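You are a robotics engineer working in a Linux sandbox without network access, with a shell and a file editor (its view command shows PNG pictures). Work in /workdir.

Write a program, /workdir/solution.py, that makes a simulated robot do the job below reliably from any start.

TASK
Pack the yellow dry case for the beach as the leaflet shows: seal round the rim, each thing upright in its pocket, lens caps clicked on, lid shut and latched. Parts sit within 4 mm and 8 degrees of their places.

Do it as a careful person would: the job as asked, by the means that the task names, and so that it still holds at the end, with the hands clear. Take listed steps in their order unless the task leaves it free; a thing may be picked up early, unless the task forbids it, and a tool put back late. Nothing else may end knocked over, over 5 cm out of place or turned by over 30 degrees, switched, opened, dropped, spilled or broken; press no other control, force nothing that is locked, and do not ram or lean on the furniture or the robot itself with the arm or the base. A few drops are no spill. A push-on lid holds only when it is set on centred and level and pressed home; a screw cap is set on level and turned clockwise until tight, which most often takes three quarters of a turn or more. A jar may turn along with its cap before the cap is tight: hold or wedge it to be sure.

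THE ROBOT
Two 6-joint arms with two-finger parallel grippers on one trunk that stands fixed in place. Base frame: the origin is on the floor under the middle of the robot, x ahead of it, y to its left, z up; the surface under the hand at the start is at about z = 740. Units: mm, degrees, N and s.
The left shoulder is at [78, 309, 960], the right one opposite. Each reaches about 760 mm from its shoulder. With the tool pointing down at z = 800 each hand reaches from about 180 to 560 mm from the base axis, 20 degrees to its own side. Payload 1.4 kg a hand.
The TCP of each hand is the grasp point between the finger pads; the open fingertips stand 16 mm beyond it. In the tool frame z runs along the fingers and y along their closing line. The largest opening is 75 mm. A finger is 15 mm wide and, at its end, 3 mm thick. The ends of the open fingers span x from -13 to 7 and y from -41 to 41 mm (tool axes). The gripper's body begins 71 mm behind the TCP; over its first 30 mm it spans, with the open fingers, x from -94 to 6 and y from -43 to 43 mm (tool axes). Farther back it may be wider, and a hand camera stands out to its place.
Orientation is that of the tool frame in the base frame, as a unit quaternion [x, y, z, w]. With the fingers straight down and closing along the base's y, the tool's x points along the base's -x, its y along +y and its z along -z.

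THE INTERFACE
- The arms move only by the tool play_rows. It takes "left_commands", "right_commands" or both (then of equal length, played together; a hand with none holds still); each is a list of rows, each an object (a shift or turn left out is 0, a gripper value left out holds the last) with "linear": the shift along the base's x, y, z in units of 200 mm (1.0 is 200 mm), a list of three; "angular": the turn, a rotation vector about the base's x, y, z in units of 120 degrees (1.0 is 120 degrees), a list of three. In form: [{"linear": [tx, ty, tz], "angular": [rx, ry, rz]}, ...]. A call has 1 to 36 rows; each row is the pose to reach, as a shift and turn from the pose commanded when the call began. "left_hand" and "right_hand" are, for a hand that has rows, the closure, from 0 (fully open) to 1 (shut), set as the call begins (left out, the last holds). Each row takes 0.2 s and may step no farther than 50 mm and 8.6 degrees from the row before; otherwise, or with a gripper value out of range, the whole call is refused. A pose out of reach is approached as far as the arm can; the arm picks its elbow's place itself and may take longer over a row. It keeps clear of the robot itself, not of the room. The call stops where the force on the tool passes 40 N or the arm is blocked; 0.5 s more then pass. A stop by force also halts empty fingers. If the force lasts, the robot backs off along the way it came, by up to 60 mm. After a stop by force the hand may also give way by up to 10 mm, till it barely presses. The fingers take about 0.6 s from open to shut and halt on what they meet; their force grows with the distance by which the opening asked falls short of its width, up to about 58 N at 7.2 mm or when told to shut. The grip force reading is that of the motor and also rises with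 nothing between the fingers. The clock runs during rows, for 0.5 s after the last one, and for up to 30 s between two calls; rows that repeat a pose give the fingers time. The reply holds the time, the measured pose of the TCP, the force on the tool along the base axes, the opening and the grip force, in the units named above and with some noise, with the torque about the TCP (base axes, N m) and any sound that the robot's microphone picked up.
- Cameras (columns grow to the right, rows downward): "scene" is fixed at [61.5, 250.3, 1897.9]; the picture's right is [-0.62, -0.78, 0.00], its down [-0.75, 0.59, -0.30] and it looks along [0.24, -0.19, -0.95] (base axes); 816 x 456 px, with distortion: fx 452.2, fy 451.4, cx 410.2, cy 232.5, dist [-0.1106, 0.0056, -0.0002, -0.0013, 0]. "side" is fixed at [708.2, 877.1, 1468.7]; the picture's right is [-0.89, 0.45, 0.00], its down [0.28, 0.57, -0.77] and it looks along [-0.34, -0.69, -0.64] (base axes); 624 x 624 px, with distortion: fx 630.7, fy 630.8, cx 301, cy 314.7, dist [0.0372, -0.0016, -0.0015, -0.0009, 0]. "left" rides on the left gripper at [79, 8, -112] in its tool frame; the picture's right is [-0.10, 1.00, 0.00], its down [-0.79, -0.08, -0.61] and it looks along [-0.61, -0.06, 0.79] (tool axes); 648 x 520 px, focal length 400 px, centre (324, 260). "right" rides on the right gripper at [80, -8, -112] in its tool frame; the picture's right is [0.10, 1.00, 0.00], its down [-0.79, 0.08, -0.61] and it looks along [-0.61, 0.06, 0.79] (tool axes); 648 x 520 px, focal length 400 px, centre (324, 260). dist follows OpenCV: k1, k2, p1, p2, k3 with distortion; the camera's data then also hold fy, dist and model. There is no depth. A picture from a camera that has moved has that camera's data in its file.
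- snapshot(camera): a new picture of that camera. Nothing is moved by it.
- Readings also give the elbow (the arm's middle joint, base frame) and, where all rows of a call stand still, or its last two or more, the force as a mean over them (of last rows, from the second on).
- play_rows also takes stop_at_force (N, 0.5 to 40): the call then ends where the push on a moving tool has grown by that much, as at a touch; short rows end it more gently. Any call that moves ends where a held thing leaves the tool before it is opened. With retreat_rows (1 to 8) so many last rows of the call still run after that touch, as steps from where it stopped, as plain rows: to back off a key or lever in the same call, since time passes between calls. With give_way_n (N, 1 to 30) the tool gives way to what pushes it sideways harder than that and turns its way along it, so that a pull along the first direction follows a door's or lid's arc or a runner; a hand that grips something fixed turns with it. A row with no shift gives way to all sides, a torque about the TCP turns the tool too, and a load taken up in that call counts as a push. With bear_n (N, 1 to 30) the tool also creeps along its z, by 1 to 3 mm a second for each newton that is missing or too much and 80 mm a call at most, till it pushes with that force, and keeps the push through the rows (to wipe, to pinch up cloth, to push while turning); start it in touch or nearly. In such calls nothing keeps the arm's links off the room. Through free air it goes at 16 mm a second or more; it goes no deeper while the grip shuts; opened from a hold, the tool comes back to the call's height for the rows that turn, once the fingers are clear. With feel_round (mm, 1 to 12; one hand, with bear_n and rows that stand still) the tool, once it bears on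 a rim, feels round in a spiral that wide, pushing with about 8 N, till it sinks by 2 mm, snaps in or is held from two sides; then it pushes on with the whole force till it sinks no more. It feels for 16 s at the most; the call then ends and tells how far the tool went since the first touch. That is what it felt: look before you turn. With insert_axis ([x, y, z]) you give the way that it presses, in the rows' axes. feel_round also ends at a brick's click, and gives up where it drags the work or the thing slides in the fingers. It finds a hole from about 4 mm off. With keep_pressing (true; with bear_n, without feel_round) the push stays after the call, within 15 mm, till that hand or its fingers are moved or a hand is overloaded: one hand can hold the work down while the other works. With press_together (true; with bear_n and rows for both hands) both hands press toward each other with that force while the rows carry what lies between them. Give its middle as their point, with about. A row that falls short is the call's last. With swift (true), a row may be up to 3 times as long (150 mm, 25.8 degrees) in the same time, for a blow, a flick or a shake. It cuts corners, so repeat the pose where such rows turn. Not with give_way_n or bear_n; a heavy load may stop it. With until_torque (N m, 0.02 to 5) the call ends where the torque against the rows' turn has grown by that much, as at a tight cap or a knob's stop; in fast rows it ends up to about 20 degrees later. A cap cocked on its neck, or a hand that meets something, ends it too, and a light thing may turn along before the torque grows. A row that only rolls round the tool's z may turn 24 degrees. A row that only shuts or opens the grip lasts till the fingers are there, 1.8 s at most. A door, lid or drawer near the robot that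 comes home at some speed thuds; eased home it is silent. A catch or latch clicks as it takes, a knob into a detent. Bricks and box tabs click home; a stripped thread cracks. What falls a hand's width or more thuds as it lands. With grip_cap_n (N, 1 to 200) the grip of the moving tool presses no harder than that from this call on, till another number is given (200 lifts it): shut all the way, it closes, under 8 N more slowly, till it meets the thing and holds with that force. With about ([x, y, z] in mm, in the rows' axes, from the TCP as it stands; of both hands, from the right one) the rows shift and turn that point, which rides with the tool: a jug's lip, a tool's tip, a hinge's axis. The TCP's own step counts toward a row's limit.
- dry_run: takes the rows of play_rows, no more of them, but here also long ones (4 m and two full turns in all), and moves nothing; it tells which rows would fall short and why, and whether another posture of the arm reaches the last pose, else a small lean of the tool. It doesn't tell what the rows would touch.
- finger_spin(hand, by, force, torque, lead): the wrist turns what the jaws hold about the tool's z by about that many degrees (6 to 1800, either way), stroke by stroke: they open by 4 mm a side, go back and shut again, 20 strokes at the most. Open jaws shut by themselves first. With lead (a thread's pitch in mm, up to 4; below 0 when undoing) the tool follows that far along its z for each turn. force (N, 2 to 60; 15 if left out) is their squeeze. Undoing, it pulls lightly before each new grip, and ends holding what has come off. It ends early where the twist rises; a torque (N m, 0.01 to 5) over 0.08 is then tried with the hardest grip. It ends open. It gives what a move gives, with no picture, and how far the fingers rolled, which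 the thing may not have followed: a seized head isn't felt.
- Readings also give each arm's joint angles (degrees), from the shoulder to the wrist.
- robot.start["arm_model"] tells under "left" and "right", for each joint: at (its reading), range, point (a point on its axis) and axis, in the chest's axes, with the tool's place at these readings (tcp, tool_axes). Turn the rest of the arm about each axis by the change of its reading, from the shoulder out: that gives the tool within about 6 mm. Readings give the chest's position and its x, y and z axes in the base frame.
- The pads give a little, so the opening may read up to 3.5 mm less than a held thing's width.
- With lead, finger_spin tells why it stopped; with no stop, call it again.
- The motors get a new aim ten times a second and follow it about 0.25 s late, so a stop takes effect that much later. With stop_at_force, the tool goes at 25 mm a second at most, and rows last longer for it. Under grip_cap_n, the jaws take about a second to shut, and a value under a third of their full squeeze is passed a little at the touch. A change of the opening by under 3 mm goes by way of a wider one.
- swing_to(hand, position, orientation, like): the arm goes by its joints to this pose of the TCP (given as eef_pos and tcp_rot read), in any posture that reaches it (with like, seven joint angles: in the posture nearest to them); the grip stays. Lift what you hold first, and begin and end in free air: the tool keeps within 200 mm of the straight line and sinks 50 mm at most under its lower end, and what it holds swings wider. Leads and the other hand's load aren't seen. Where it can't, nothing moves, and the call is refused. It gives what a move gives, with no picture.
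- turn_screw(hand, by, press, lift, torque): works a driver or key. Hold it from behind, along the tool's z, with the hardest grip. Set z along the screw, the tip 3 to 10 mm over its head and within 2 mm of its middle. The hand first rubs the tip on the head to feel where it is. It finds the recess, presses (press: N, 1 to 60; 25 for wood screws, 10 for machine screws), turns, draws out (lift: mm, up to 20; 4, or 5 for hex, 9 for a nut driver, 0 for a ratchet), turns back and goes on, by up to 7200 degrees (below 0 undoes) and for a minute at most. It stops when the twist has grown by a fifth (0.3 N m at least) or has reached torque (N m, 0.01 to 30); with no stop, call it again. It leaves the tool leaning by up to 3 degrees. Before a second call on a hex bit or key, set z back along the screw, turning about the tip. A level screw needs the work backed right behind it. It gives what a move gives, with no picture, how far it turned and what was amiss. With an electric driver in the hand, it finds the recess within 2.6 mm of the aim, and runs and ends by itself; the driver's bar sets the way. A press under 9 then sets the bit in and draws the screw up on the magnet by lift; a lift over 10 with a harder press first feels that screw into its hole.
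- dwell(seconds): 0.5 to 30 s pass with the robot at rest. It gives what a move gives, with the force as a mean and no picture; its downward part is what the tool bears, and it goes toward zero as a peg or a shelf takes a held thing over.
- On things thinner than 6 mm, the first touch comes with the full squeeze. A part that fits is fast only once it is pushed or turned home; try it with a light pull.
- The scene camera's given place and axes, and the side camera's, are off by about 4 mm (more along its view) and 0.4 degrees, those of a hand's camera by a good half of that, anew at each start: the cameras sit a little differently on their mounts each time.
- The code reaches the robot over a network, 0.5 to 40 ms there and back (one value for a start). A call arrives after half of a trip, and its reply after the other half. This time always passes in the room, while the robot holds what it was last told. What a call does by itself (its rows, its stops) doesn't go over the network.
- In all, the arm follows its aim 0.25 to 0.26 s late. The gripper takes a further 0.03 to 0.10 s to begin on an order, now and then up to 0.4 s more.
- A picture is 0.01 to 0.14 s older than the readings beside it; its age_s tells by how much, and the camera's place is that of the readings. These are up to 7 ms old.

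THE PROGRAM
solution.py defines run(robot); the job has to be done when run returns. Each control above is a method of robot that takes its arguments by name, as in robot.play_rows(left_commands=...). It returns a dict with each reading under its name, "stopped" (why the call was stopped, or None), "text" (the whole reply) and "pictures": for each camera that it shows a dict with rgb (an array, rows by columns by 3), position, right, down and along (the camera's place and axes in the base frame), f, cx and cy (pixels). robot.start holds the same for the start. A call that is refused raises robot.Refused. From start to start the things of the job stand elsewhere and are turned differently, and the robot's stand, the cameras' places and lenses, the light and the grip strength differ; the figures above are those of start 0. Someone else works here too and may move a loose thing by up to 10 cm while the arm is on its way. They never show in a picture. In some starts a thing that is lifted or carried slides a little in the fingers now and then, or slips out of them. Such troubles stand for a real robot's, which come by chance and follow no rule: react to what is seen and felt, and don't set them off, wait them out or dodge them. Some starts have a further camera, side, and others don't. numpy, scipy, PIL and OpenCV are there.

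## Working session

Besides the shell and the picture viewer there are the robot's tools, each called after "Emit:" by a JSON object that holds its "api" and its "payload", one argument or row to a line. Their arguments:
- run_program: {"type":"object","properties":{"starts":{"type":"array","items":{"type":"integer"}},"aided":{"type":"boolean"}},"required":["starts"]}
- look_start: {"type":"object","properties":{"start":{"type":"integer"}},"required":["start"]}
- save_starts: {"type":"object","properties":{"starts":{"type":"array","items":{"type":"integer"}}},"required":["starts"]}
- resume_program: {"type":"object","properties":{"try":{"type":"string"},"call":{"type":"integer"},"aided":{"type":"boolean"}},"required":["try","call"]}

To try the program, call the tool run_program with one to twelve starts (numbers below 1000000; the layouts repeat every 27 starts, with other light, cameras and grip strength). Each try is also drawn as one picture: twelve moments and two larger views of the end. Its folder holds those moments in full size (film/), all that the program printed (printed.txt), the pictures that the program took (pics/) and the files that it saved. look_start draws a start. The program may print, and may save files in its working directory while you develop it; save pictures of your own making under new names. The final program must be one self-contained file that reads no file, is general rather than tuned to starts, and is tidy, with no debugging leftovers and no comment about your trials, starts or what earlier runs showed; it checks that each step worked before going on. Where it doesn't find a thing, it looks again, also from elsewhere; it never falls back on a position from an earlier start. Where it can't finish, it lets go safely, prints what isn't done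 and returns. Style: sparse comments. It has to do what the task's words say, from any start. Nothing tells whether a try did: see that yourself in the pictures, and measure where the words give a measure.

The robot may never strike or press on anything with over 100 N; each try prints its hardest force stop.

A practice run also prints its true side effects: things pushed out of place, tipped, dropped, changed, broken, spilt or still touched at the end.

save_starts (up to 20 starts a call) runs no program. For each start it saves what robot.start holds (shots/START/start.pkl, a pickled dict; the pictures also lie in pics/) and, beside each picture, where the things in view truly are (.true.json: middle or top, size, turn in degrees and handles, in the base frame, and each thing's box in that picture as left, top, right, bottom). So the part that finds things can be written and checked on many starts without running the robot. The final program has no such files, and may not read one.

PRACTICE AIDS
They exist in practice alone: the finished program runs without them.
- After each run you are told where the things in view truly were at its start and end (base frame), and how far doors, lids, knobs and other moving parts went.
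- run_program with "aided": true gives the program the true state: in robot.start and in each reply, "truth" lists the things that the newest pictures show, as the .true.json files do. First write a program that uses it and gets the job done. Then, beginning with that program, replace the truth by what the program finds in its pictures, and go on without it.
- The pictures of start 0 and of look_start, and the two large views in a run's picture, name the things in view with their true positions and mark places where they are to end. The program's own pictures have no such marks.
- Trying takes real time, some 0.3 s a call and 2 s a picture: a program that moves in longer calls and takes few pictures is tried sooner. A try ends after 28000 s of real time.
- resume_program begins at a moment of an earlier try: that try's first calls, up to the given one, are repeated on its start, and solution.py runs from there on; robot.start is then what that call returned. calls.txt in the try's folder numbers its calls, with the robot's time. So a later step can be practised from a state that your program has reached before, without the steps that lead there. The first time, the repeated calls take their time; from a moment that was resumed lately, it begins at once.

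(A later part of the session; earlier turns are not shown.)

```bash
cd /workdir; cat src/h_pack.py
```

```text
# ---------------------------------------------------------------- taking and setting down

# Offsets, along and across the pads, at which a thing is tried on its pocket.
PROBES = [(-0.6, 0), (-3, 0), (2, 0), (-1, 1.6), (-1, -1.6), (-6, 0), (5, 0)]


def view_tool(view):
    return view.T @ inv(view.mount)


def close_on(hold, T, dip=0):
    """Brings the open fingers round the thing, which is at T, and grips it."""
    arm, grip = hold.arm, T @ hold.reach
    if not arm.move(grip, 7):
        arm.settle(grip, 0.8, 2)
    NOTE("at grip", miss=gap(arm.pose, grip))
    if norm(gap(arm.pose, grip)[:3]) > 5:
        raise Setback("the fingers met something at the %s" % hold.thing.name)
    if dip:
        arm.creep((0, 0, -dip), 1.5)
    slid = gap(inv(hold.reach), inv(arm.pose) @ T) * (1, 0, 1, 0, 1, 0)
    arm.grip(0, 5)
    hold.grasp = hold.first_grasp = inv(nudged(inv(hold.grasp), slid))
    NOTE("gripped", width=arm.opening, slid=slid, force=arm.state[arm.hand + "_grip_force"])
    check_grip(hold)


def find_again(world, thing):
    """Looks for the stand if the thing was in it, and for the thing itself unless the stand has been moved."""
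    was, stand = thing.T, world.find("stand")
    if thing in world.riders(stand):
        world.seek(stand)
    if norm(gap(was, thing.T)) < 8:
        world.seek(thing, [was])


def take(world, hold):
    """Looks at the thing from above its grasp, grips it and lifts it clear. False if it stands elsewhere now."""
    arm, thing = hold.arm, hold.thing
    planned = thing.T
    thing.failed_grips.append(planned @ hold.reach)
    wide = min(hold.opening + 25, 75)
    hover = arm.retreat(planned @ hold.reach, world.solids(arm), hold.opening)
    if arm_clearance(arm.hand, ik(arm.hand, hover), wide, world.solids(arm))[0] < 8:
        wide = hold.opening
    arm.travel(hover, world.solids(arm), wide)
    view = arm.look()
    in_slot = thing in world.riders(world.find("stand")) and world.sunk(thing) > 4
    T = world.spot_in_slot(view, thing, arm) if in_slot else world.spot(view, thing, 0, arm)
    if T is None:
        find_again(world, thing)
        return False
    world.check_others(view, arm, thing)
    world.put(thing, T @ rot(2, yaw_of(inv(T) @ planned) * thing.shape.is_round))
    grip, others = thing.T @ hold.reach, world.solids(arm, [thing])
    room = arm_clearance(arm.hand, ik(arm.hand, grip), hold.opening, others)[0]
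    if norm(gap(planned, thing.T)) > 12 or room < -2.5 or arm.slack(grip) < 1.2:
        NOTE("elsewhere", d=gap(planned, thing.T), room=round(room, 1), slack=round(float(arm.slack(grip)), 1))
        return False
    arm.move(nudged(grip, gap(planned @ hold.reach, hover) * 0.75), 8, hold.opening)
    close_on(hold, thing.T, 4 * (thing.centre[2] - thing.foot[2] < 3))
    thing.failed_grips.pop()
    if thing.name == "phone":
        world.find("stand").shape = BARE_STAND
    lifted = shift(z=world.sunk(thing) + 6) @ grip
    arm.move(lifted, 4, hold=0)
    check_grip(hold)
    arm.move(arm.retreat(lifted, others, hold.width, hold.load, 35), 10)
    check_grip(hold)
    fit_held(world, hold, arm.look())
    return True


def check_grip(hold):
    if not hold.is_held:
        raise Setback("the %s is not in the fingers" % hold.thing.name)


def fit_held(world, hold, view):
    """Finds how the thing sits between the pads: from the last three pictures or, if it has slid, from this one."""
    thing, pads, first = hold.thing, shift(z=10), inv(hold.first_grasp)
    is_seal = thing.name == "seal"
    near, far = (1.7, 0.45, 1.5, 0.6, 1.3, 0.4), (4, 0.4, 4, 0.6, 8, 0.4)
    if is_seal:
        near, far = (1.5, 0.2, 1, 1, 1, 0.5), (4, 0.3, 3, 6, 6, 1)
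    source = shape_source(view, thing.shape, world.screens(hold.arm, [thing]), view_tool(view), GREY if is_seal else None)
    hold.views = hold.views[-2:] * (not is_seal) + [source]
    fit = Fit(hold.views, first, near, pads)
    kept, slid = Fit([source], fit.T, np.multiply(near, 0.1), pads), Fit([source], first, far, pads)
    NOTE("held", name=thing.name, kept=round(kept.quality, 2), slid=round(slid.quality, 2), d=fit.step @ fit.basis, wide=(slid.step @ slid.basis)[::2], fit=fit)
    if slid.quality * min(slid.count / max(kept.count, 1), 1) > max(kept.quality + 0.22, 0.6):
        NOTE("SLID", name=thing.name, fit=slid)
        fit, hold.views = slid, [source]
    hold.grasp = inv(fit.T)


def look_in_case(world, hold):
    """One picture that shows both the held thing and the case; gives the case's pose."""
    arm, thing = hold.arm, hold.thing
    view = arm.look()
    fit_held(world, hold, view)
    fit = world.fit_case(view, Thing(thing.name, hold.pose).solids(), [thing])
    return world.correct(arm, copy(view), fit) if fit else world.case


def aligned(hold, goal):
    """The tool pose that puts the thing at the goal; a round one keeps the turn it has."""
    if hold.thing.shape.is_round:
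        goal = goal @ rot(2, yaw_of(inv(goal) @ hold.pose))
    return goal @ hold.grasp


def back_off(world, arm, opening):
    arm.relax()
    arm.grip(opening, 4)
    arm.move(arm.retreat(arm.pose, world.solids(arm), arm.asked + 3), 7)


def let_go(world, hold, spare=4.0):
    hold.thing.T, hold.first_grasp = hold.pose, None
    back_off(world, hold.arm, max(hold.width, hold.arm.opening) + spare)


def is_upended(view, name, T, screens):
    """Whether the marks show that the thing is the other way up than T has it; None if neither end is in view."""
    a, b = TOP_MARKS[name]
    x, y = np.mgrid[-a:a:0.4, -b:b:0.4]
    for side, z in ((1, SHAPES[name].height), (-1, 0)):
        patch = apply(T, np.dstack([x, y, z + 0 * x]))
        ray = apply(inv(T), view.eye) - (0, 0, z)
        if side * ray[2] > 0.35 * norm(ray) and view.sees(patch.reshape(-1, 3), screens).all():
            image = cv2.GaussianBlur(View.sample(view.image, view.project(patch)).sum(2), (0, 0), 1)
            marks = [cv2.morphologyEx(image, kind, np.ones((11, 11))) for kind in (cv2.MORPH_TOPHAT, cv2.MORPH_BLACKHAT)]
            NOTE("ends", name=name, side=side, marks=round(float(np.max(marks) / np.median(image)), 2))
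            return (np.max(marks) > 0.22 * np.median(image)) == (side < 0)
    return None


def pass_on(world, hold, onward):
    """Holds the thing out; the other hand looks at it and takes it over, unless it proves to be upside down."""
    giver, taker, thing = hold.arm, onward.arm, hold.thing
    world.park(taker)
    giver.travel(onward.meeting @ hold.grasp, world.solids(giver, [thing]), load=hold.load, pace=30)
    check_grip(hold)
    fit_held(world, hold, giver.look())
    held = Thing(thing.name, hold.pose)
    solids = world.fixtures([thing]) + arm_solids(giver.hand, ik(giver.hand, giver.pose), hold.width)
    taker.travel(held.T @ onward.grasp @ shift(z=-HOVER), solids + held.solids(), onward.opening, pace=30)
    check_grip(hold)
    view = taker.look()
    fit = Fit([shape_source(view, thing.shape, solids[1:], ground=None)], held.T, (3.5, 3.5, 5, 0.7, 0.7, 0.7), shift(*held.centre))
    NOTE("meet", name=thing.name, d=fit.step @ fit.basis, fit=fit)
    seen = fit.T if fit.quality > 0.5 else held.T
    if thing.may_be_upended and thing.name in TOP_MARKS:
        upended = is_upended(view, thing.name, seen, solids[1:])
        thing.may_be_upended = upended is None
        if upended:
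            hold.grasp = hold.first_grasp = shift(z=thing.shape.height) @ rot(0, 180) @ hold.grasp
            hold.views = []
            taker.travel(park_pose(taker.hand), solids + held.solids())
            return False
    taker.move(seen @ onward.grasp @ shift(z=-0.75 * HOVER), 8)
    close_on(onward, seen)
    hold.first_grasp = None
    giver.grip(hold.width + 8, 5)
    giver.move(giver.pose @ shift(z=-HOVER), 7)
    check_grip(onward)
    solids = world.fixtures([thing]) + arm_solids(taker.hand, ik(taker.hand, taker.pose), onward.width)
    giver.travel(park_pose(giver.hand), solids + held.solids())
    check_grip(onward)
    fit_held(world, onward, taker.look())
    return True


def set_down(world, hold):
    """Leaves the thing in a safe place. With no way there it lets go as low as it can, and gives False."""
    arm, thing = hold.arm, hold.thing
    solids = world.solids(arm, [thing])
    for rest in plan_rests(world, hold):
        rise = world.sunk(Thing(thing.name, rest)) + 5
        above = shift(z=rise) @ rest @ hold.grasp
        with suppress(Setback):
            arm.travel(arm.retreat(above, solids, hold.width, hold.load, 25), solids, load=hold.load, pace=30)
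            arm.move(above, 8)
            arm.settle(above, 0.5, 2)
            arm.sway((0, 0, -rise - 4), 0.6, 14)
            check_grip(hold)
            let_go(world, hold, 10)
            thing.T = rest
            return True
        if not hold.is_held:
            return False
    poses = np.array([shift(z=-d) @ arm.pose for d in range(0, 500, 3)])
    room = arm_clearance(arm.hand, ik(arm.hand, poses), hold.width, solids, hold.load)
    arm.move(poses[np.argmax((room < 2) | (arm.slack(poses) < 2))], 6)
    let_go(world, hold, 10)
    return False


def bring_over(world, hold, mouth):
    """Carries the thing to a little above the mouth, a pose in the case's frame."""
    arm = hold.arm
    solids = world.solids(arm, [hold.thing])

    def merit(rise):
        T = shift(z=rise) @ world.case @ mouth @ hold.grasp
        room = arm_clearance(arm.hand, ik(arm.hand, T), hold.width, solids, hold.load)[0]
        return min(room, 16) + 10 * min(arm.slack(T), 3)

    rise = max(range(8, 50, 4), key=merit)
    arm.travel(shift(z=rise) @ world.case @ mouth @ hold.grasp, solids, load=hold.load, pace=30)
    check_grip(hold)
    seen = look_in_case(world, hold) @ mouth
    arm.settle(aligned(hold, shift(z=rise) @ seen), 2, 1)
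    arm.settle(aligned(hold, shift(z=6) @ seen), 1, 1)


def press_home(arm, step, clicks, most):
    """Presses step by step until a click is heard or the command leads the arm by that much."""
    for _ in range(9):
        if arm.clicks > clicks or norm(gap(arm.read, arm.command)[:3]) > most or arm.creep(step, 2):
            break
        NOTE("press", lead=gap(arm.read, arm.command), f=arm.force)
    return arm.clicks > clicks


def try_mouth(hold, mouth, offset, feels):
    """Lowers the thing into the mouth, or feels round for it, and on home; lifts it again and gives False if it sticks."""
    arm, depth = hold.arm, DEPTHS[hold.thing.name]

    def sunk():
        check_grip(hold)
        return -(inv(mouth) @ hold.pose)[2, 3]

    aside = shift(*apply(rot(2, yaw_of(arm.pose @ rot(2, -90))), (*offset[::-1], 0)))
    arm.settle(aside @ aligned(hold, shift(z=3) @ mouth), 0.4, 3)
    NOTE("over", off=log6(inv(mouth) @ hold.pose), lead=gap(arm.read, arm.command))
    above, clicks = arm.command, arm.clicks
    check_grip(hold)
    if feels:
        arm.play([arm.command] * 3, bear_n=3, feel_round=4, insert_axis=[0, 0, -1])
        arm.command = arm.read
    else:
        arm.sway((0, 0, -9.5), 1.2, 24)
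    NOTE("down", feels=feels, off=log6(inv(mouth) @ hold.pose), lead=gap(arm.read, arm.command))
    if "cap" in hold.thing.name:
        if sunk() > 1.5 and press_home(arm, (0, 0, -4), clicks, 14):
            return True
    elif sunk() > 3:
        if sunk() < depth - 4:
            arm.sway((0, 0, -6), 0.8, 10)
        if sunk() > 7:
            arm.sway((0, 0, sunk() - depth - 3), 0.6, 12)
            NOTE("home", off=log6(inv(mouth) @ hold.pose), lead=gap(arm.read, arm.command))
            if sunk() > depth - 4:
                return True
    arm.play(arm.line(shift(z=3) @ above, 3))
    arm.command = arm.read if feels else arm.command
    arm.sync()
    return False


def insert(world, hold):
    """Lines the thing up over its pocket, or a cap over its lens, and puts it home."""
    arm = hold.arm
    place = inv(world.case) @ hold.goal @ shift(z=DEPTHS[hold.thing.name])
    for k, offset in enumerate(PROBES):
        if k:
            arm.creep((0, 0, 6), 4, hold=0)
            hold.views = []
        bring_over(world, hold, place)
        mouth = look_in_case(world, hold) @ place
        if any(try_mouth(hold, mouth, offset, feels) for feels in (False, True)):
            let_go(world, hold)
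            return
    raise Setback("the %s does not go in" % hold.thing.name)


def lay_seal(world, hold):
    """Starts the seal over the rim, its far side first, as deep as the inner finger allows, and lets it slide down."""
    arm = hold.arm
    place = inv(world.case) @ hold.goal @ shift(z=DEPTHS["seal"])
    bring_over(world, hold, place)
    for height in (4, 2.5):
        mouth = look_in_case(world, hold) @ place
        arm.settle(aligned(hold, shift(z=height) @ mouth), 0.25)
        NOTE("over", off=log6(inv(mouth) @ hold.pose), lead=gap(arm.read, arm.command))
    arm.sway((0, 0, -8), 0.8, 30, 0.3)
    for _ in range(3):
        NOTE("down", off=log6(inv(mouth) @ hold.pose), lead=gap(arm.read, arm.command))
        miss = gap(arm.pose, aligned(hold, mouth))
        if miss[2] < 3 and hold.is_held:
            arm.sway(miss * (1, 1, 0, 0, 0, 1), 2, 24, 0.6)
    let_go(world, hold, 10)


def seat_seal(world, seal):
    """Takes the seal by the tab at its higher end and works that end down."""
    lies = inv(world.case) @ seal.T
    place = flat(0, 0, yaw_of(lies) - wrap(yaw_of(lies), 180), LEDGE_Z)
    solids = world.fixtures([seal]) + Thing("seal", world.case @ place).solids()[:4]
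    end, yaw, tilt = np.mgrid[-150:151:300, 0:181:180, -30:46:5].reshape(3, -1)
    grasps = np.array([dipped(x, 0, 4, *turn) for x, *turn in zip(end - 11 * np.sin(tilt * RAD) * np.cos(yaw * RAD), yaw, tilt)])
    costs = np.array([pose_costs(arm, world.case @ place @ grasps, np.full(len(grasps), 29), solids, 20)
                      for arm in world.arms]) + (tilt / 32) ** 2 - end * lies[2, 0]
    which, k = np.unravel_index(costs.argmin(), costs.shape)
    if not np.isfinite(costs.min()):
        raise Setback("no hand gets at the seal's tabs")
    arm, grasp = world.arms[which], grasps[k]
    NOTE("plan", name="tab", hand=arm.hand, end=end[k], tilt=tilt[k], lies=log6(inv(place) @ lies))
    world.park(world.other(arm))
    arm.travel(arm.retreat(seal.T @ grasp, world.solids(arm), 29), world.solids(arm), 29)
    view = arm.look()
    fit = world.fit_case(view)
    case = world.correct(arm, view, fit) if fit else world.case
    arm.move(case @ lies @ grasp, 7)
    arm.settle(case @ lies @ grasp, 0.8, 2)
    arm.grip(13, 5)
    home = case @ place @ grasp
    high = gap(home, arm.pose)[2]
    arm.settle(shift(z=high) @ home, 0.4, 2)
    arm.sway((0, 0, -high - 4), 2, 35, 0.5)
    NOTE("down", off=gap(home, arm.pose), lead=gap(arm.read, arm.command))
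    back_off(world, arm, 29)


def is_seated(world, arm, thing, place):
    """Looks whether the thing sits right down in its place, a pose in the case's frame, and notes where it is."""
    is_seal = thing.name == "seal"
    play, allowed = ((0.5, 0.5, 0.1, 0.1, 0.1, 0.2), 3) if is_seal else ((0.7, 0.7, 0.5, 3, 2, 0.7), 10)
    thing.T = world.case @ place
    for attempt in range(2):
        if attempt or is_seal:
            view, case = world.view_case(apply(place, (0, 0, 15)), arm)
        else:
            view = arm.look()
            fit = world.fit_case(view)
            case = fit.T if fit else world.case
        source = shape_source(view, thing.shape, world.screens(arm, [thing]), ground=FOAM if is_seal else None)
        fits = [Fit([source], case @ shift(z=rise) @ place, spread) for rise, spread in (
            (0, play), (6, (1, 1, 5, 2, 2, 0.7)), (16, (2, 2, 5, 2, 2, 1)))]
        best = max(fits, key=lambda f: f.quality + (0.12 if is_seal else 0.25) * (f is fits[0]))
        high = (thing.balls(inv(case) @ best.T) - thing.balls(place))[:, 2].max()
        NOTE("inspect", name=thing.name, qs=np.array([100 * f.quality for f in fits]), high=round(high, 1), fit=best)
        if best.quality > 0.45 and high < allowed:
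            return True
    if best.quality > 0.45:
        thing.T = world.case @ inv(case) @ best.T
    return False


def choose_holds(world, place):
    for attempt in range(2):
        chains = [plan_holds(world, thing, place) for thing in world.loose if thing.name == place[0]]
        if any(chains):
            return min(filter(None, chains), key=lambda chain: chain[-1].cost)
        if not attempt:
            # The open lid overhangs the table; upright, it narrows the room over the case.
            Flap(world).move_to([LID_UPRIGHT if world.lid > 110 else LID_OPEN - 2])
    raise Setback("no hand can bring the %s to its place" % place[0])


def recover(world, holds):
    """Frees the hands after a setback, and finds the thing again if it has got away."""
    thing, is_lost = holds[0].thing, True
    hints = [thing.T] + [hold.goal for hold in holds if hold.goal is not None]
    for hold in sorted(holds[-2:], key=lambda h: h.is_held):
        if hold.is_held:
            with suppress(Setback):
                world.park(world.other(hold.arm))
            hold.arm.move(shift(z=30) @ hold.arm.pose, 5)
            is_lost = not set_down(world, hold)
        if hold.first_grasp is not None:
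            thing.T = hold.pose
            thing.T = shift(z=min(world.surface(thing.centre)[0] - thing.foot[2], 0)) @ thing.T
        back_off(world, hold.arm, hold.opening)
    NOTE("ck", world=world)
    if is_lost:
        was = thing.T
        world.seek(thing, hints)
        if thing.name == "phone" and thing.T[:3, 0] @ was[:3, 0] < 0 and lean_of(thing.T) > 40:
            # The phone's two long edges look alike, but in toppling it keeps its heading.
            thing.T = thing.T @ shift(z=thing.shape.height) @ rot(1, 180)


def carry(world, holds, place):
    """Passes the held thing from hand to hand until one can put it in; the holds are added to the list."""
    for _ in range(7):
        if holds[-1].goal is not None:
            return (lay_seal if place[0] == "seal" else insert)(world, holds[-1])
        chain = plan_passes(world, holds[-1:], plan_gives(world, holds[0].thing, place))
        if not chain:
            break
        holds.append(chain[1])
        if not pass_on(world, *chain[:2]):
            holds.pop()
    raise Setback("the %s cannot change hands" % place[0])


def pack(world, place):
    """Brings one thing to its place and sees that it sits there."""
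    for _ in range(12):
        chain = choose_holds(world, place)
        thing, holds = chain[0].thing, chain[:1]
        world.scene, thing.origin = world.view_scene(), thing.centre[:2]
        NOTE("plan", name=thing.name, hand=chain[0].arm.hand, cost=round(chain[-1].cost, 1), passes=len(chain) - 1, tilt=round(180 - lean_of(chain[0].grasp)))
        try:
            if not take(world, holds[0]):
                continue
            carry(world, holds, place)
        except Setback as trouble:
            NOTE("SETBACK", why=str(trouble))
            recover(world, holds)
            continue
        arm, seat = holds[-1].arm, flat(*place[1:3], yaw_of(inv(world.case) @ holds[-1].goal), place[3])
        is_home = is_seated(world, arm, thing, seat)
        for _ in range(3 * (thing.name == "seal")):
            if not is_home:
                seat_seal(world, thing)
                is_home = is_seated(world, arm, thing, seat)
        if is_home:
            world.loose.remove(thing)
            world.filled.append(place)
            NOTE("ck", world=world)
            return
    raise Setback("the %s does not stay in its place" % place[0])
```

```bash
cd /workdir; cat src/i_close.py dev/rec.py dev/fault.py dev/skip.py; cat lib.py ed.py g.sh mk2.py
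```

```text
# ---------------------------------------------------------------- lid and latches

class Flap:
    """The lid or a latch. It is held across its width, so that it can pivot between the pads."""

    def __init__(self, world, side=0):
        self.world, self.side, self.name = world, side, "latch" if side else "lid"
        self.point, self.width = ((0, -5, 49), 30) if side else ((0, -105, 52), 44)

    @property
    def angle(self):
        return self.world.latches[self.side] if self.side else self.world.lid

    @angle.setter
    def angle(self, angle):
        if self.side:
            self.world.latches[self.side] = angle
        else:
            self.world.lid = angle

    def frame(self, angle):
        return latch_frame(self.side, angle) if self.side else lid_frame(angle)

    def tool(self, angle, yaw, tilt):
        return self.world.case @ tool(apply(self.frame(angle), self.point), yaw, tilt) @ shift(z=-10)

    def angle_at(self, T):
        """Its angle when the pads hold it with the tool at T."""
        angles = np.arange(-10, 130, 0.5)
        points = (self.world.case @ self.frame(angles) @ [*self.point, 1])[:, :3]
        return angles[norm(points - apply(T, (0, 0, 10)), axis=1).argmin()]

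    def plan(self, arm, end):
        """The cheapest run of the tool's tilt along the arc: (cost, yaw, angles, tilts)."""
        start, tilts = self.angle, np.arange(-30, 111, 2.5)
        angles = np.linspace(start, end, int(abs(end - start) / 8) + 2)
        change = (tilts[:, None] - tilts) / 5
        plans = []
        for yaw in (90, -90):
            total, before = None, []
            for k, self.angle in enumerate(angles):
                poses, around = self.tool(self.angle, yaw, tilts), self.world.fixtures()
                cost = pose_costs(arm, poses, np.full(len(tilts), self.width + 12), around, 0, 0, 5, k in (0, len(angles) - 1))
                cost += (tilts / 150) ** 2
                if k:
                    ways = total + np.where(abs(change) > 3, np.inf, 0.05 * change ** 2)
                    before.append(ways.argmin(1))
                    cost += ways.min(1)
                total = cost
            path = [total.argmin()]
            for back in before[::-1]:
                path.insert(0, back[path[0]])
            plans.append((total.min(), yaw, angles, tilts[path]))
        self.angle = start
        return min(plans, key=lambda p: p[0])

    def sighting(self, arm):
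        """How far the lid's handle is seen off its reckoned place."""
        T = self.world.case @ self.frame(self.angle)
        fit = Fit([shape_source(arm.look(), LID)], T, (2.5, 2.5, 4, 0.3, 0.3, 0.3), T @ shift(*self.point))
        NOTE("handle", d=fit.step @ fit.basis, fit=fit)
        return apply(fit.T, self.point) - apply(T, self.point) if fit.quality > 0.45 else np.zeros(3)

    def swing(self, arm, yaw, angles, tilts):
        """Follows a plan, and presses a latch on until it clicks; tells whether the flap got there."""
        world, clicks, opening = self.world, arm.clicks, self.width + 14
        world.park(world.other(arm))
        arm.travel(way_out(self.tool(angles[0], yaw, tilts[0]), 45, 0), world.solids(arm), opening)
        off = np.zeros(3) if self.side else self.sighting(arm)
        stations = np.arange(4 * len(angles) - 3) / 4
        fine = [np.interp(stations, range(len(angles)), values) for values in (angles, tilts)]
        poses = [shift(*off * angle / angles[0]) @ self.tool(angle, yaw, tilt) for angle, tilt in zip(*fine)]

        def follows():
            return abs(arm.opening - self.width) < 2 and norm(gap(arm.read, arm.command)[:3]) < 24

        is_fine = not arm.move(poses[0], 6) and norm(gap(arm.pose, poses[0])[:3]) < 7
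        if is_fine:
            arm.settle(poses[0], 0.8, 2)
            arm.grip(self.width - 3.4, 5)
        for first in range(1, len(poses), 8):
            is_fine = is_fine and follows() and not arm.play([arm.aim(T) for T in poses[first:first + 8]]) and follows()
            if is_fine:
                self.angle = self.angle_at(arm.pose)
            NOTE("swing", ok=is_fine, at=self.angle, lead=gap(arm.read, arm.command)[:3] @ world.case[:3, :3], width=arm.opening)
        if is_fine and self.side:
            # The wrist is the softest joint, so the push is made by bending it.
            press_home(arm, np.cross(arm.pose[:3, :3] @ WRIST, world.case[:3, 0]) / 55, clicks, 36)
        arm.relax()
        arm.grip(opening, 4)
        arm.move(way_out(arm.pose, 45, 0), 8)
        return arm.clicks > clicks if self.side else is_fine

    def move_to(self, ends):
        """Takes the flap to the first of these angles that a hand can follow it to."""
        for end in ends:
            (cost, *plan), arm = min(((self.plan(arm, end), arm) for arm in self.world.arms), key=lambda p: p[0][0])
            if np.isfinite(cost):
                NOTE("plan", name=self.name, hand=arm.hand, end=end, yaw=plan[0], tilts=plan[2][[0, -1]])
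                return self.swing(arm, *plan)
        raise Setback("no hand can follow the %s" % self.name)


def colours_at(view, points):
    """The colours at those of the points that the view shows."""
    seen = view.sees(points)
    return View.sample(view.image, view.project(points))[seen]


def shut_lid(world):
    handle = np.array(list(itertools.product(range(-16, 17, 4), (-106, -102, -98), [56])))
    for attempt in range(4):
        try:
            world.view_case((0, 20, LIP_Z))
            Flap(world).move_to(range(0, 40, 3))
        except Setback as trouble:
            NOTE("SETBACK", why=str(trouble))
            pass
        left_at, world.lid = world.lid, 0
        try:
            view, case = world.view_case((0, -70, LIP_Z))
            colours = colours_at(view, apply(case, handle))
            if len(colours) and np.mean(colours[:, 0] > 1.8 * colours[:, 2]) > 0.7:
                return
        except Setback:
            pass
        world.lid = left_at if left_at > 70 and attempt % 2 == 0 else LID_OPEN
    raise Setback("the lid does not shut")


def latch_angle(world, side):
    """The widest angle at which a view from above shows the latch's black tip."""
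    view, case = world.view_case((side * 55, -105, 45))
    tip = np.array(list(itertools.product(range(-10, 11, 4), [-5], (47, 50))))
    for angle in range(LATCH_OPEN, 0, -5):
        colours = colours_at(view, apply(case @ latch_frame(side, angle), tip))
        if len(colours) and np.mean(colours.max(1) < 0.48) > 0.6:
            return angle
    return 0


def shut_latch(world, side):
    latch = Flap(world, side)
    for _ in range(4):
        if latch.move_to((0, 4, 8, 12)):
            latch.angle = 0
            return
        latch.angle = max(latch_angle(world, side), 5)
        NOTE("latch", angle=latch.angle)
    raise Setback("a latch does not catch")


# ---------------------------------------------------------------- the job

def run(robot):
    world = World(robot)
    try:
        world.survey()
        NOTE("ck", world=world)
        finish(world)
    except (Setback, robot.Refused) as trouble:
        missing = [place[0] for place in PLACES if place not in world.filled]
        missing += ["lid"] * bool(world.lid) + ["latch" for angle in world.latches.values() if angle]
        print("Stopped: %s. Not done: %s." % (trouble, ", ".join(missing)))
    for arm in world.arms:
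        try:
            world.park(arm)
        except Setback as trouble:
            print("The %s arm stays where it is: %s." % (arm.hand, trouble))


def finish(world):
    for place in PLACES:
        if place not in world.filled:
            pack(world, place)
    shut_lid(world)
    for side in (-1, 1):
        shut_latch(world, side)
    print("The case is packed, shut and latched.")


import pickle as _pk, time as _tm, traceback as _tb, sys as _sys, copy as _cp
np.set_printoptions(precision=1,suppress=True,linewidth=250)
_NM={'wide lens':'wide lens','macro lens':'macro lens','large lens cap':'large cap','small lens cap':'small cap','orange power bank':'power bank','spare phone':'phone','spare battery':'battery','silica gel canister':'canister','pocket card reader':'card reader','camera card':'card','case seal':'seal','dry case':'case','slotted block':'stand'}
def _tT(t): return flat(*t['centre'][:2],t['yaw'],t['foot_top_z'][0])
LIMIT=2400
class Rec:
    """records calls"""
    def __init__(s,robot):
        s._r=robot; s.start=robot.start; s.Refused=robot.Refused; s.log=[]; s.t0=_tm.time(); s.n=0; s.out=open('o.txt','w')
    def __getattr__(s,name):
        def f(**k):
            s.n+=1
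            if _tm.time()-s.t0>LIMIT: raise RuntimeError('dev time limit')
            try: r=getattr(s._r,name)(**k)
            except s.Refused as e: s.log.append(dict(n=s.n,call=name,args=k,refused=str(e))); print(s.n,'REFUSED',e,file=s.out); raise
            s.log.append(dict(n=s.n,call=name,args=k,reply={a:(b if a!='pictures' else {c:{x:y for x,y in p.items() if x!='rgb'} for c,p in b.items()}) for a,b in r.items()}))
            ex=[x for x in r['text'].split('\n') if not x.startswith(('left_','right_','chest','t:','taken','stops so far')) and 'joints allow' not in x]
            if ex and name!='snapshot': print(s.n,'TEXT',' | '.join(ex)[:260],file=s.out,flush=True)
            return r
        return f
def NOTE(tag,fit=None,world=None,**k):
    e=dict(n=REC.n,tag=tag,**k);s=' '.join(f'{a}={str(b).replace("np.float64","")}' for a,b in k.items())
    if fit:
        s+=f' q={fit.quality:.2f}/{fit.count}';e['T']=fit.sources[0][1]@fit.T;e['eye']=fit.sources[0][0].T
        e['marks']=[(x.uv.astype(np.float32),*np.float32(x.measure(3))) for x in fit.sights(fit.step)]
    if world:
        w=_cp.copy(world);w.robot=w.scene=w.state=None
        e['world']=_cp.deepcopy(dict(vars(w),arms=[{a:b for a,b in vars(x).items() if a not in('robot','state')} for x in w.arms],loose=[(t.name,t.T) for t in w.loose]))
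    REC.log.append(e);print(REC.n,tag,' '.join(s.split()).replace('[ ','['),file=REC.out,flush=True)
def restore(robot,d):
    w=World(robot)
    for k,v in d.items():
        if k not in('robot','scene','state','arms','loose'): setattr(w,k,v)
    for a,x in zip(w.arms,d['arms']): vars(a).update(x)
    w.loose=[Thing(*t) for t in d['loose']]
    return w
_run=globals().get('run')
def run(robot):
    global REC
    REC=Rec(robot); t=_tm.process_time()
    try: globals().get('main',_run)(REC)
    except Exception: _tb.print_exc(limit=-4,file=_sys.stdout);_tb.print_exc(limit=-4,file=REC.out)
    finally: print(REC.n,'cpu',round(_tm.process_time()-t),file=REC.out,flush=True);_pk.dump(dict(start=robot.start,log=REC.log),open('log.pkl','wb'))

# dev only: lets chosen things fall while they are carried
_travel=Arm.travel;_play=Arm.play;FAULT=dict(arm=None,todo=False)
def travel(self,T,solids,opening=None,load=None,pace=40):
    if load is not None and FAULT['todo']: FAULT.update(arm=self,todo=False)
    return _travel(self,T,solids,opening,load,pace)
def play(self,aims,opening=None,**o):
    if FAULT['arm'] is not self: return _play(self,aims,opening,**o)
    FAULT['arm']=None;k=int(RNG.uniform(0,.95)*len(aims));NOTE('FAULT',k=k,of=len(aims))
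    if k: _play(self,aims[:k])
    _play(self,(aims[k:k+3]+aims[-1:]*3)[:3],self.opening+4);_play(self,[self.command]*3,0)
    return 'the held thing left the tool'
Arm.travel,Arm.play=travel,play
def finish(world):
    global RNG
    RNG=np.random.default_rng(int(abs(world.robot.start['left_eef_pos'][0])*100)+SEED)
    pick=RNG.choice(14,NFAULT,replace=False,p=np.array(WEIGHT)/sum(WEIGHT))
    for k,place in enumerate(PLACES[:max(pick)+1]):
        if place not in world.filled:
            FAULT['todo']=k in pick
            try: pack(world, place)
            except Setback as t:
                NOTE("SKIP",why=str(t)); print("SKIP",t)
                if 'lens' in place[0]: return
_lp=World.likely_places
World.likely_places=lambda s,t:itertools.islice(_lp(s,t),5 if t.is_sure else 99)
SEED,NFAULT,WEIGHT=0,4,[1,1.5,1.5,1.2,1.2,2,2,1,.5,.5,1.5,1.5,1,.5]

def finish(world):
    for place in PLACES:
        if place not in world.filled:
            try: pack(world, place)
            except Setback as t:
                NOTE("SKIP",why=str(t)); print("SKIP",t)
                if 'lens' in place[0]: return
    shut_lid(world)
    for side in (-1, 1):
        shut_latch(world, side)
    print("done")
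import glob,pickle,time,sys,json
_src=''.join(open(f).read() for f in sorted(glob.glob('/workdir/src/*.py')))
open('/tmp/_all.py','w').write(_src)
exec(compile(_src,'/tmp/_all.py','exec'))
from mont import *
from lsd import truth
np.set_printoptions(precision=2,suppress=True,linewidth=170)
NM={'wide lens':'wide lens','macro lens':'macro lens','large lens cap':'large cap','small lens cap':'small cap','orange power bank':'power bank','spare phone':'phone','spare battery':'battery','silica gel canister':'canister','pocket card reader':'card reader','camera card':'card','case seal':'seal','dry case':'case','slotted block':'stand'}
def tT(t): return flat(*t['centre'][:2],t['yaw'],t['foot_top_z'][0])
def shot(s): return pickle.load(open(f'/workdir/shots/{s}/start.pkl','rb'))
def drawfit(f,k=0,size=330,pad=14):
    v=f.sources[k][0];ss=[s for s in f.sights(f.step) if s.view is v]
    if not ss: return cv2.resize(gam(v.picture['rgb']),(size,size))
    s=ss[0];o,w=s.measure(3);lo,hi=s.uv.min(0)-pad,s.uv.max(0)+pad;z=size/(hi-lo).max();c=(lo+hi)/2
    A=np.array([[-z,0,size/2+z*c[0]],[0,-z,size/2+z*c[1]]]);im=cv2.warpAffine(gam(v.picture['rgb'],.65),A,(size,size),flags=cv2.INTER_CUBIC)
    for u,e,ww in zip(s.uv@A[:,:2].T+A[:,2],o,w): cv2.circle(im,tuple((u*8).round().astype(int)),6,(0,255,0) if abs(e)<.8 and ww>.3 else (255,0,0),-1,cv2.LINE_AA,3)
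    return im
def loadrun(name):
    d=sorted(glob.glob(f'/workdir/runs/{name}*'))[-1];D=pickle.load(open(d+'/log.pkl','rb'));D['dir']=d;D['calls']={e['n']:e for e in D['log'] if 'call' in e}
    return D
def getpic(D,n):
    if 'files' not in D:
        F=sorted((f for f in glob.glob(D['dir']+'/pics/*.png') if not f.split('/')[-1].startswith('000_')),key=lambda f:int(f.split('/')[-1].split('_')[0]))
        N=[k for k,e in D['calls'].items() if e.get('reply',{}).get('pictures')];D['files']=dict(zip(N[::-1],F[::-1]))
    c,p=list(D['calls'][n]['reply']['pictures'].items())[0]
    return dict(p,rgb=cv2.imread(D['files'][n])[:,:,::-1].copy())
class Replay:
    """feeds recorded replies back in order"""
    class Refused(Exception): pass
    class End(BaseException): pass
    def __init__(s,D,upto=10**9): s.D=D;s.start=D['start'];s.n=0;s.upto=upto;s.log=[]
    def note(s,*a,**k): pass
    def __getattr__(s,name):
        def f(**k):
            s.n+=1;e=s.D['calls'].get(s.n)
            if e is None or s.n>s.upto or e['call']!=name: raise s.End(s.n,name)
            r=dict(e['reply'])
            if r.get('pictures'): r['pictures']={list(r['pictures'])[0]:getpic(s.D,s.n)}
            return r
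        return f
def state_at(D,n):
    while n>0 and 'left_eef_pos' not in D['calls'][n].get('reply',{}): n-=1
    return D['calls'][n]['reply'] if n else D['start']
def snaps(D): return [(n,e['args']['camera']) for n,e in D['calls'].items() if e['call']=='snapshot']
def NOTE(*a,**k): pass
def restore(D,n=10**9):
    d=[e for e in D['log'] if e.get('world') and e['n']<=n][-1]['world'];w=World(Replay(D))
    for k,v in d.items():
        if k not in('robot','scene','state','arms','loose'): setattr(w,k,v)
    for a,x in zip(w.arms,d['arms']): vars(a).update(x)
    w.loose=[Thing(*t) for t in d['loose']]
    return w
def viewat(D,w,n):
    w.state.update(state_at(D,n));a=w.arms[D['calls'][n]['args']['camera']=='right'];return a,a.view_of(getpic(D,n))
import glob
def sub(a,b,n=1):
    F=[f for f in sorted(glob.glob('/workdir/src/*.py')) if a in open(f).read()]
    assert len(F)==1 or (F and n!=1),(F,a[:70])
    for f in F:
        s=open(f).read();assert n!=1 or s.count(a)==1,(s.count(a),a[:70]);open(f,'w').write(s.replace(a,b))
def redef(name,new):
    """replaces a whole def/class, named by its first line's start"""
    F=[f for f in sorted(glob.glob('/workdir/src/*.py')) if '\n'+name in open(f).read()];assert len(F)==1,(F,name)
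    L=open(F[0]).read().split('\n');I=[k for k,l in enumerate(L) if l.startswith(name)];assert len(I)==1,name
    i=I[0];ind=len(name)-len(name.lstrip());j=i+1
    while j<len(L) and (not L[j].strip() or len(L[j])-len(L[j].lstrip())>ind): j+=1
    while not L[j-1].strip(): j-=1
    if not new: i-=1 if ind else 2
    open(F[0],'w').write('\n'.join(L[:i]+(new.strip('\n').split('\n') if new else [])+L[j:]))
#!/bin/bash
# g.sh RUN : the unusual lines of each start
for d in /workdir/runs/$1*; do echo "== $(basename $d)"; awk '
/ plan /{ if(p!="" && ($1-n>33 || odd)) print p" ["$1-n"]" buf; p=$0; n=$1; buf=""; odd=($0~/passes=[1-9]|name=tab/); next}
/SETBACK|SLID|SKIP|moved|elsewhere|REFUSED|Error|latch angle|found/ || (/TEXT/ && !/heard: (snap|click)$/){ if(p=="") print; else {buf=buf"\n    "substr($0,1,130); odd=1}}
/cpu/{print p buf; print}' $d/o.txt | cut -c1-150; done
from mk import *
# usage: mk2.py size cols run:tag:n[:f] ...
ims=[];L=[];C={}
for a in sys.argv[3:]:
    r,s,tag,n,*f=a.split(':');k=f'{r}_start{s}';D=C.get(k) or C.setdefault(k,pickle.load(open(f'runs/{k}/log.pkl','rb')))
    D['dir']='runs/'+k;D['calls']={e['n']:e for e in D['log'] if 'call' in e}
    e=next((e for e in D['log'] if e.get('tag','').startswith(tag) and e['n']>=int(n)),None) if tag else dict(n=int(n))
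    ims.append(marks(D,e,int(sys.argv[1]),pad=45,full=bool(f)));L.append(f"{s} {tag} {e['n']}")
mont(ims,int(sys.argv[2]),labels=L)
```

```bash
cd /workdir; cat runs/025_start41/o.txt | cut -c1-160 | head -90; cat mk.py mont.py
```

```text
5 case d=[0.4 -2.1 -7.1 -1.3 0.5 0.5] q=0.96/691
7 case d=[3.5 -4.9 -3.5 -0.9 -0.2 0. ] q=0.94/648
9 case d=[0.3 -0.5 0.2 -0.1 -0. -0.1] q=0.94/651
11 case d=[-0.1 -2.1 -0.6 -0.4 -0.2 0. ] q=0.93/559
13 case d=[0.3 -0.2 -0.1 0. -0.3 0. ] q=0.96/633
16 case d=[24.6 -4.4 -10.5 -2. -2.7 0.3] q=0.91/697
18 case d=[-4.1 -5.7 -4.3 -1.6 0. 0.3] q=0.91/695
20 case d=[-0.9 -1.9 -1.3 -0.3 0.2 0.1] q=0.93/600
22 case d=[-0.5 2.1 0.7 0.1 0.1 -0.2] q=0.90/729
24 case d=[0.9 -1.8 -1.3 -0.2 0.1 0.1] q=0.89/654
26 spot name=stand radius=25 merit=1.61 q=0.73/288
26 spot name=canister radius=25 merit=1.75 q=0.89/47
28 spot name=card reader radius=25 merit=1.9 q=0.96/24
28 spot name=battery radius=25 merit=1.45 q=0.69/53
30 spot name=battery radius=25 merit=1.77 q=0.90/34
30 spot name=card reader radius=0 merit=1.87 q=0.93/38
30 spot name=battery radius=0 merit=1.39 q=0.63/58
32 spot name=wide lens radius=25 merit=0
34 spot name=power bank radius=25 merit=1.88 q=0.98/70
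37 spot name=large cap radius=25 merit=1.85 q=0.97/142
39 spot name=small cap radius=25 merit=1.62 q=0.94/118
39 spot name=large cap radius=0 merit=1.88 q=0.98/111
41 spot name=battery radius=25 merit=0.88 q=0.32/54
43 spot name=seal radius=25 merit=1.69 q=0.91/317
43 spot name=battery radius=25 merit=0.84 q=0.25/50
45 spot name=macro lens radius=25 merit=1.71 q=0.90/50
45 spot name=small cap radius=0 merit=1.8 q=0.97/97
49 spot name=wide lens radius=70 merit=0
52 spot name=wide lens radius=70 merit=1.29 q=0.60/116
55 spot name=wide lens radius=125 merit=0
57 spot name=wide lens radius=130 merit=0
59 spot name=wide lens radius=130 merit=0
61 spot name=wide lens radius=130 merit=0.67 q=0.23/112
67 spot name=wide lens radius=70 merit=0
70 spot name=wide lens radius=70 merit=1.1 q=0.52/126
73 spot name=wide lens radius=70 merit=0
75 spot name=wide lens radius=130 merit=0.85 q=0.29/117
77 spot name=wide lens radius=130 merit=0.72 q=0.28/67
79 spot name=wide lens radius=130 merit=1.08 q=0.53/50
82 case d=[-0.6 -2.5 -0.9 -0.3 -0. -0.5] q=0.93/198
82 spot name=wide lens radius=130 merit=1.05 q=0.42/123
84 spot name=wide lens radius=130 merit=0.67 q=0.22/122
86 spot name=wide lens radius=130 merit=0.71 q=0.28/174
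88 spot name=wide lens radius=130 merit=0.93 q=0.36/92
91 spot name=wide lens radius=130 merit=0.71 q=0.25/229
93 spot name=wide lens radius=130 merit=0
95 case d=[-2. -2.4 -0.8 -0. 0.1 0.3] q=0.92/448
95 spot name=wide lens radius=130 merit=0
98 case d=[-0.7 0.6 -0.9 0. 0. -0.3] q=0.94/483
98 spot name=wide lens radius=130 merit=0
100 spot name=wide lens radius=130 merit=0
102 spot name=wide lens radius=130 merit=0.85 q=0.36/147
104 spot name=wide lens radius=130 merit=0
107 spot name=wide lens radius=130 merit=0.71 q=0.24/79
109 spot name=wide lens radius=130 merit=0
111 spot name=wide lens radius=130 merit=0
114 spot name=wide lens radius=130 merit=0
116 spot name=wide lens radius=130 merit=0
118 spot name=wide lens radius=130 merit=0
120 spot name=wide lens radius=130 merit=0
121 cpu 26
from lib import *
# usage: mk.py RUN tagprefix n1 n2 ... : draws the marks of fits
def marks(D,e,size=440,pad=25,full=False):
    n=max(k for k,c in snaps(D) if k<=e['n']);im=gam(getpic(D,n)['rgb'],.65)
    if not e.get('marks'): return cv2.resize(im[::-1,::-1],(size,size*520//648))
    uv,o,w=e['marks'][0];lo,hi=(np.array([0,0]),np.array([648,520])) if full else (uv.min(0)-pad,uv.max(0)+pad);z=size/(hi-lo).max();c=(lo+hi)/2
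    A=np.array([[-z,0,size/2+z*c[0]],[0,-z,size/2+z*c[1]]]);im=cv2.warpAffine(im,A,(size,size),flags=cv2.INTER_CUBIC)
    for u,x,ww in zip(uv@A[:,:2].T+A[:,2],o,w): cv2.circle(im,tuple((u*8).round().astype(int)),7,(0,255,0) if abs(x)<.8 and ww>.3 else (255,0,0),-1,cv2.LINE_AA,3)
    return im
if __name__=='__main__':
    D=loadrun(sys.argv[1]);N=[int(a) for a in sys.argv[3:] if a.isdigit()];full='full' in sys.argv
    E=[e for e in D['log'] if e.get('tag','').startswith(sys.argv[2]) and (not N or e['n'] in N)]
    nm=[a[5:] for a in sys.argv if a.startswith('name=')]
    if nm: E=[e for e in E if nm[0] in e.get('name','')]
    E=E[:12];size=600 if len(E)<3 else 440 if len(E)<7 else 340
    mont([marks(D,e,size,full=full) for e in E],min(len(E),3 if len(E)<7 else 4),labels=[f"{e['n']} {e.get('name','')}" for e in E])
import cv2,numpy as np
def mont(ims,cols,out='pics/m.png',scale=1,labels=None):
    ims=[np.ascontiguousarray(i) for i in ims]
    if scale!=1: ims=[cv2.resize(i,None,fx=scale,fy=scale,interpolation=cv2.INTER_AREA if scale<1 else cv2.INTER_CUBIC) for i in ims]
    h=max(i.shape[0] for i in ims); w=max(i.shape[1] for i in ims)
    M=np.zeros((h*((len(ims)+cols-1)//cols),w*cols,3),np.uint8)
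    for k,i in enumerate(ims):
        y,x=k//cols*h,k%cols*w; M[y:y+i.shape[0],x:x+i.shape[1]]=i
        cv2.putText(M,str(labels[k] if labels is not None else k),(x+4,y+18),0,.6,(0,255,0),2)
    cv2.imwrite(out,M[:,:,::-1])
def gam(i,g=.6): return (255*(i/255.)**g).astype(np.uint8)
```

```bash
cd /workdir; python3 - 400 3 025:41:spot:32:f 025:41:spot:41 025:41:spot:52 025:41:spot:70 025:41:spot:79 025:41::3 < mk2.py; grep -o "wide lens[^;]*;" runs/025_start41/*.txt | head -3; ls runs/025_start41
```

```text
calls.txt
film
film.png
log.pkl
o.txt
pics
printed.txt
solution.py
```

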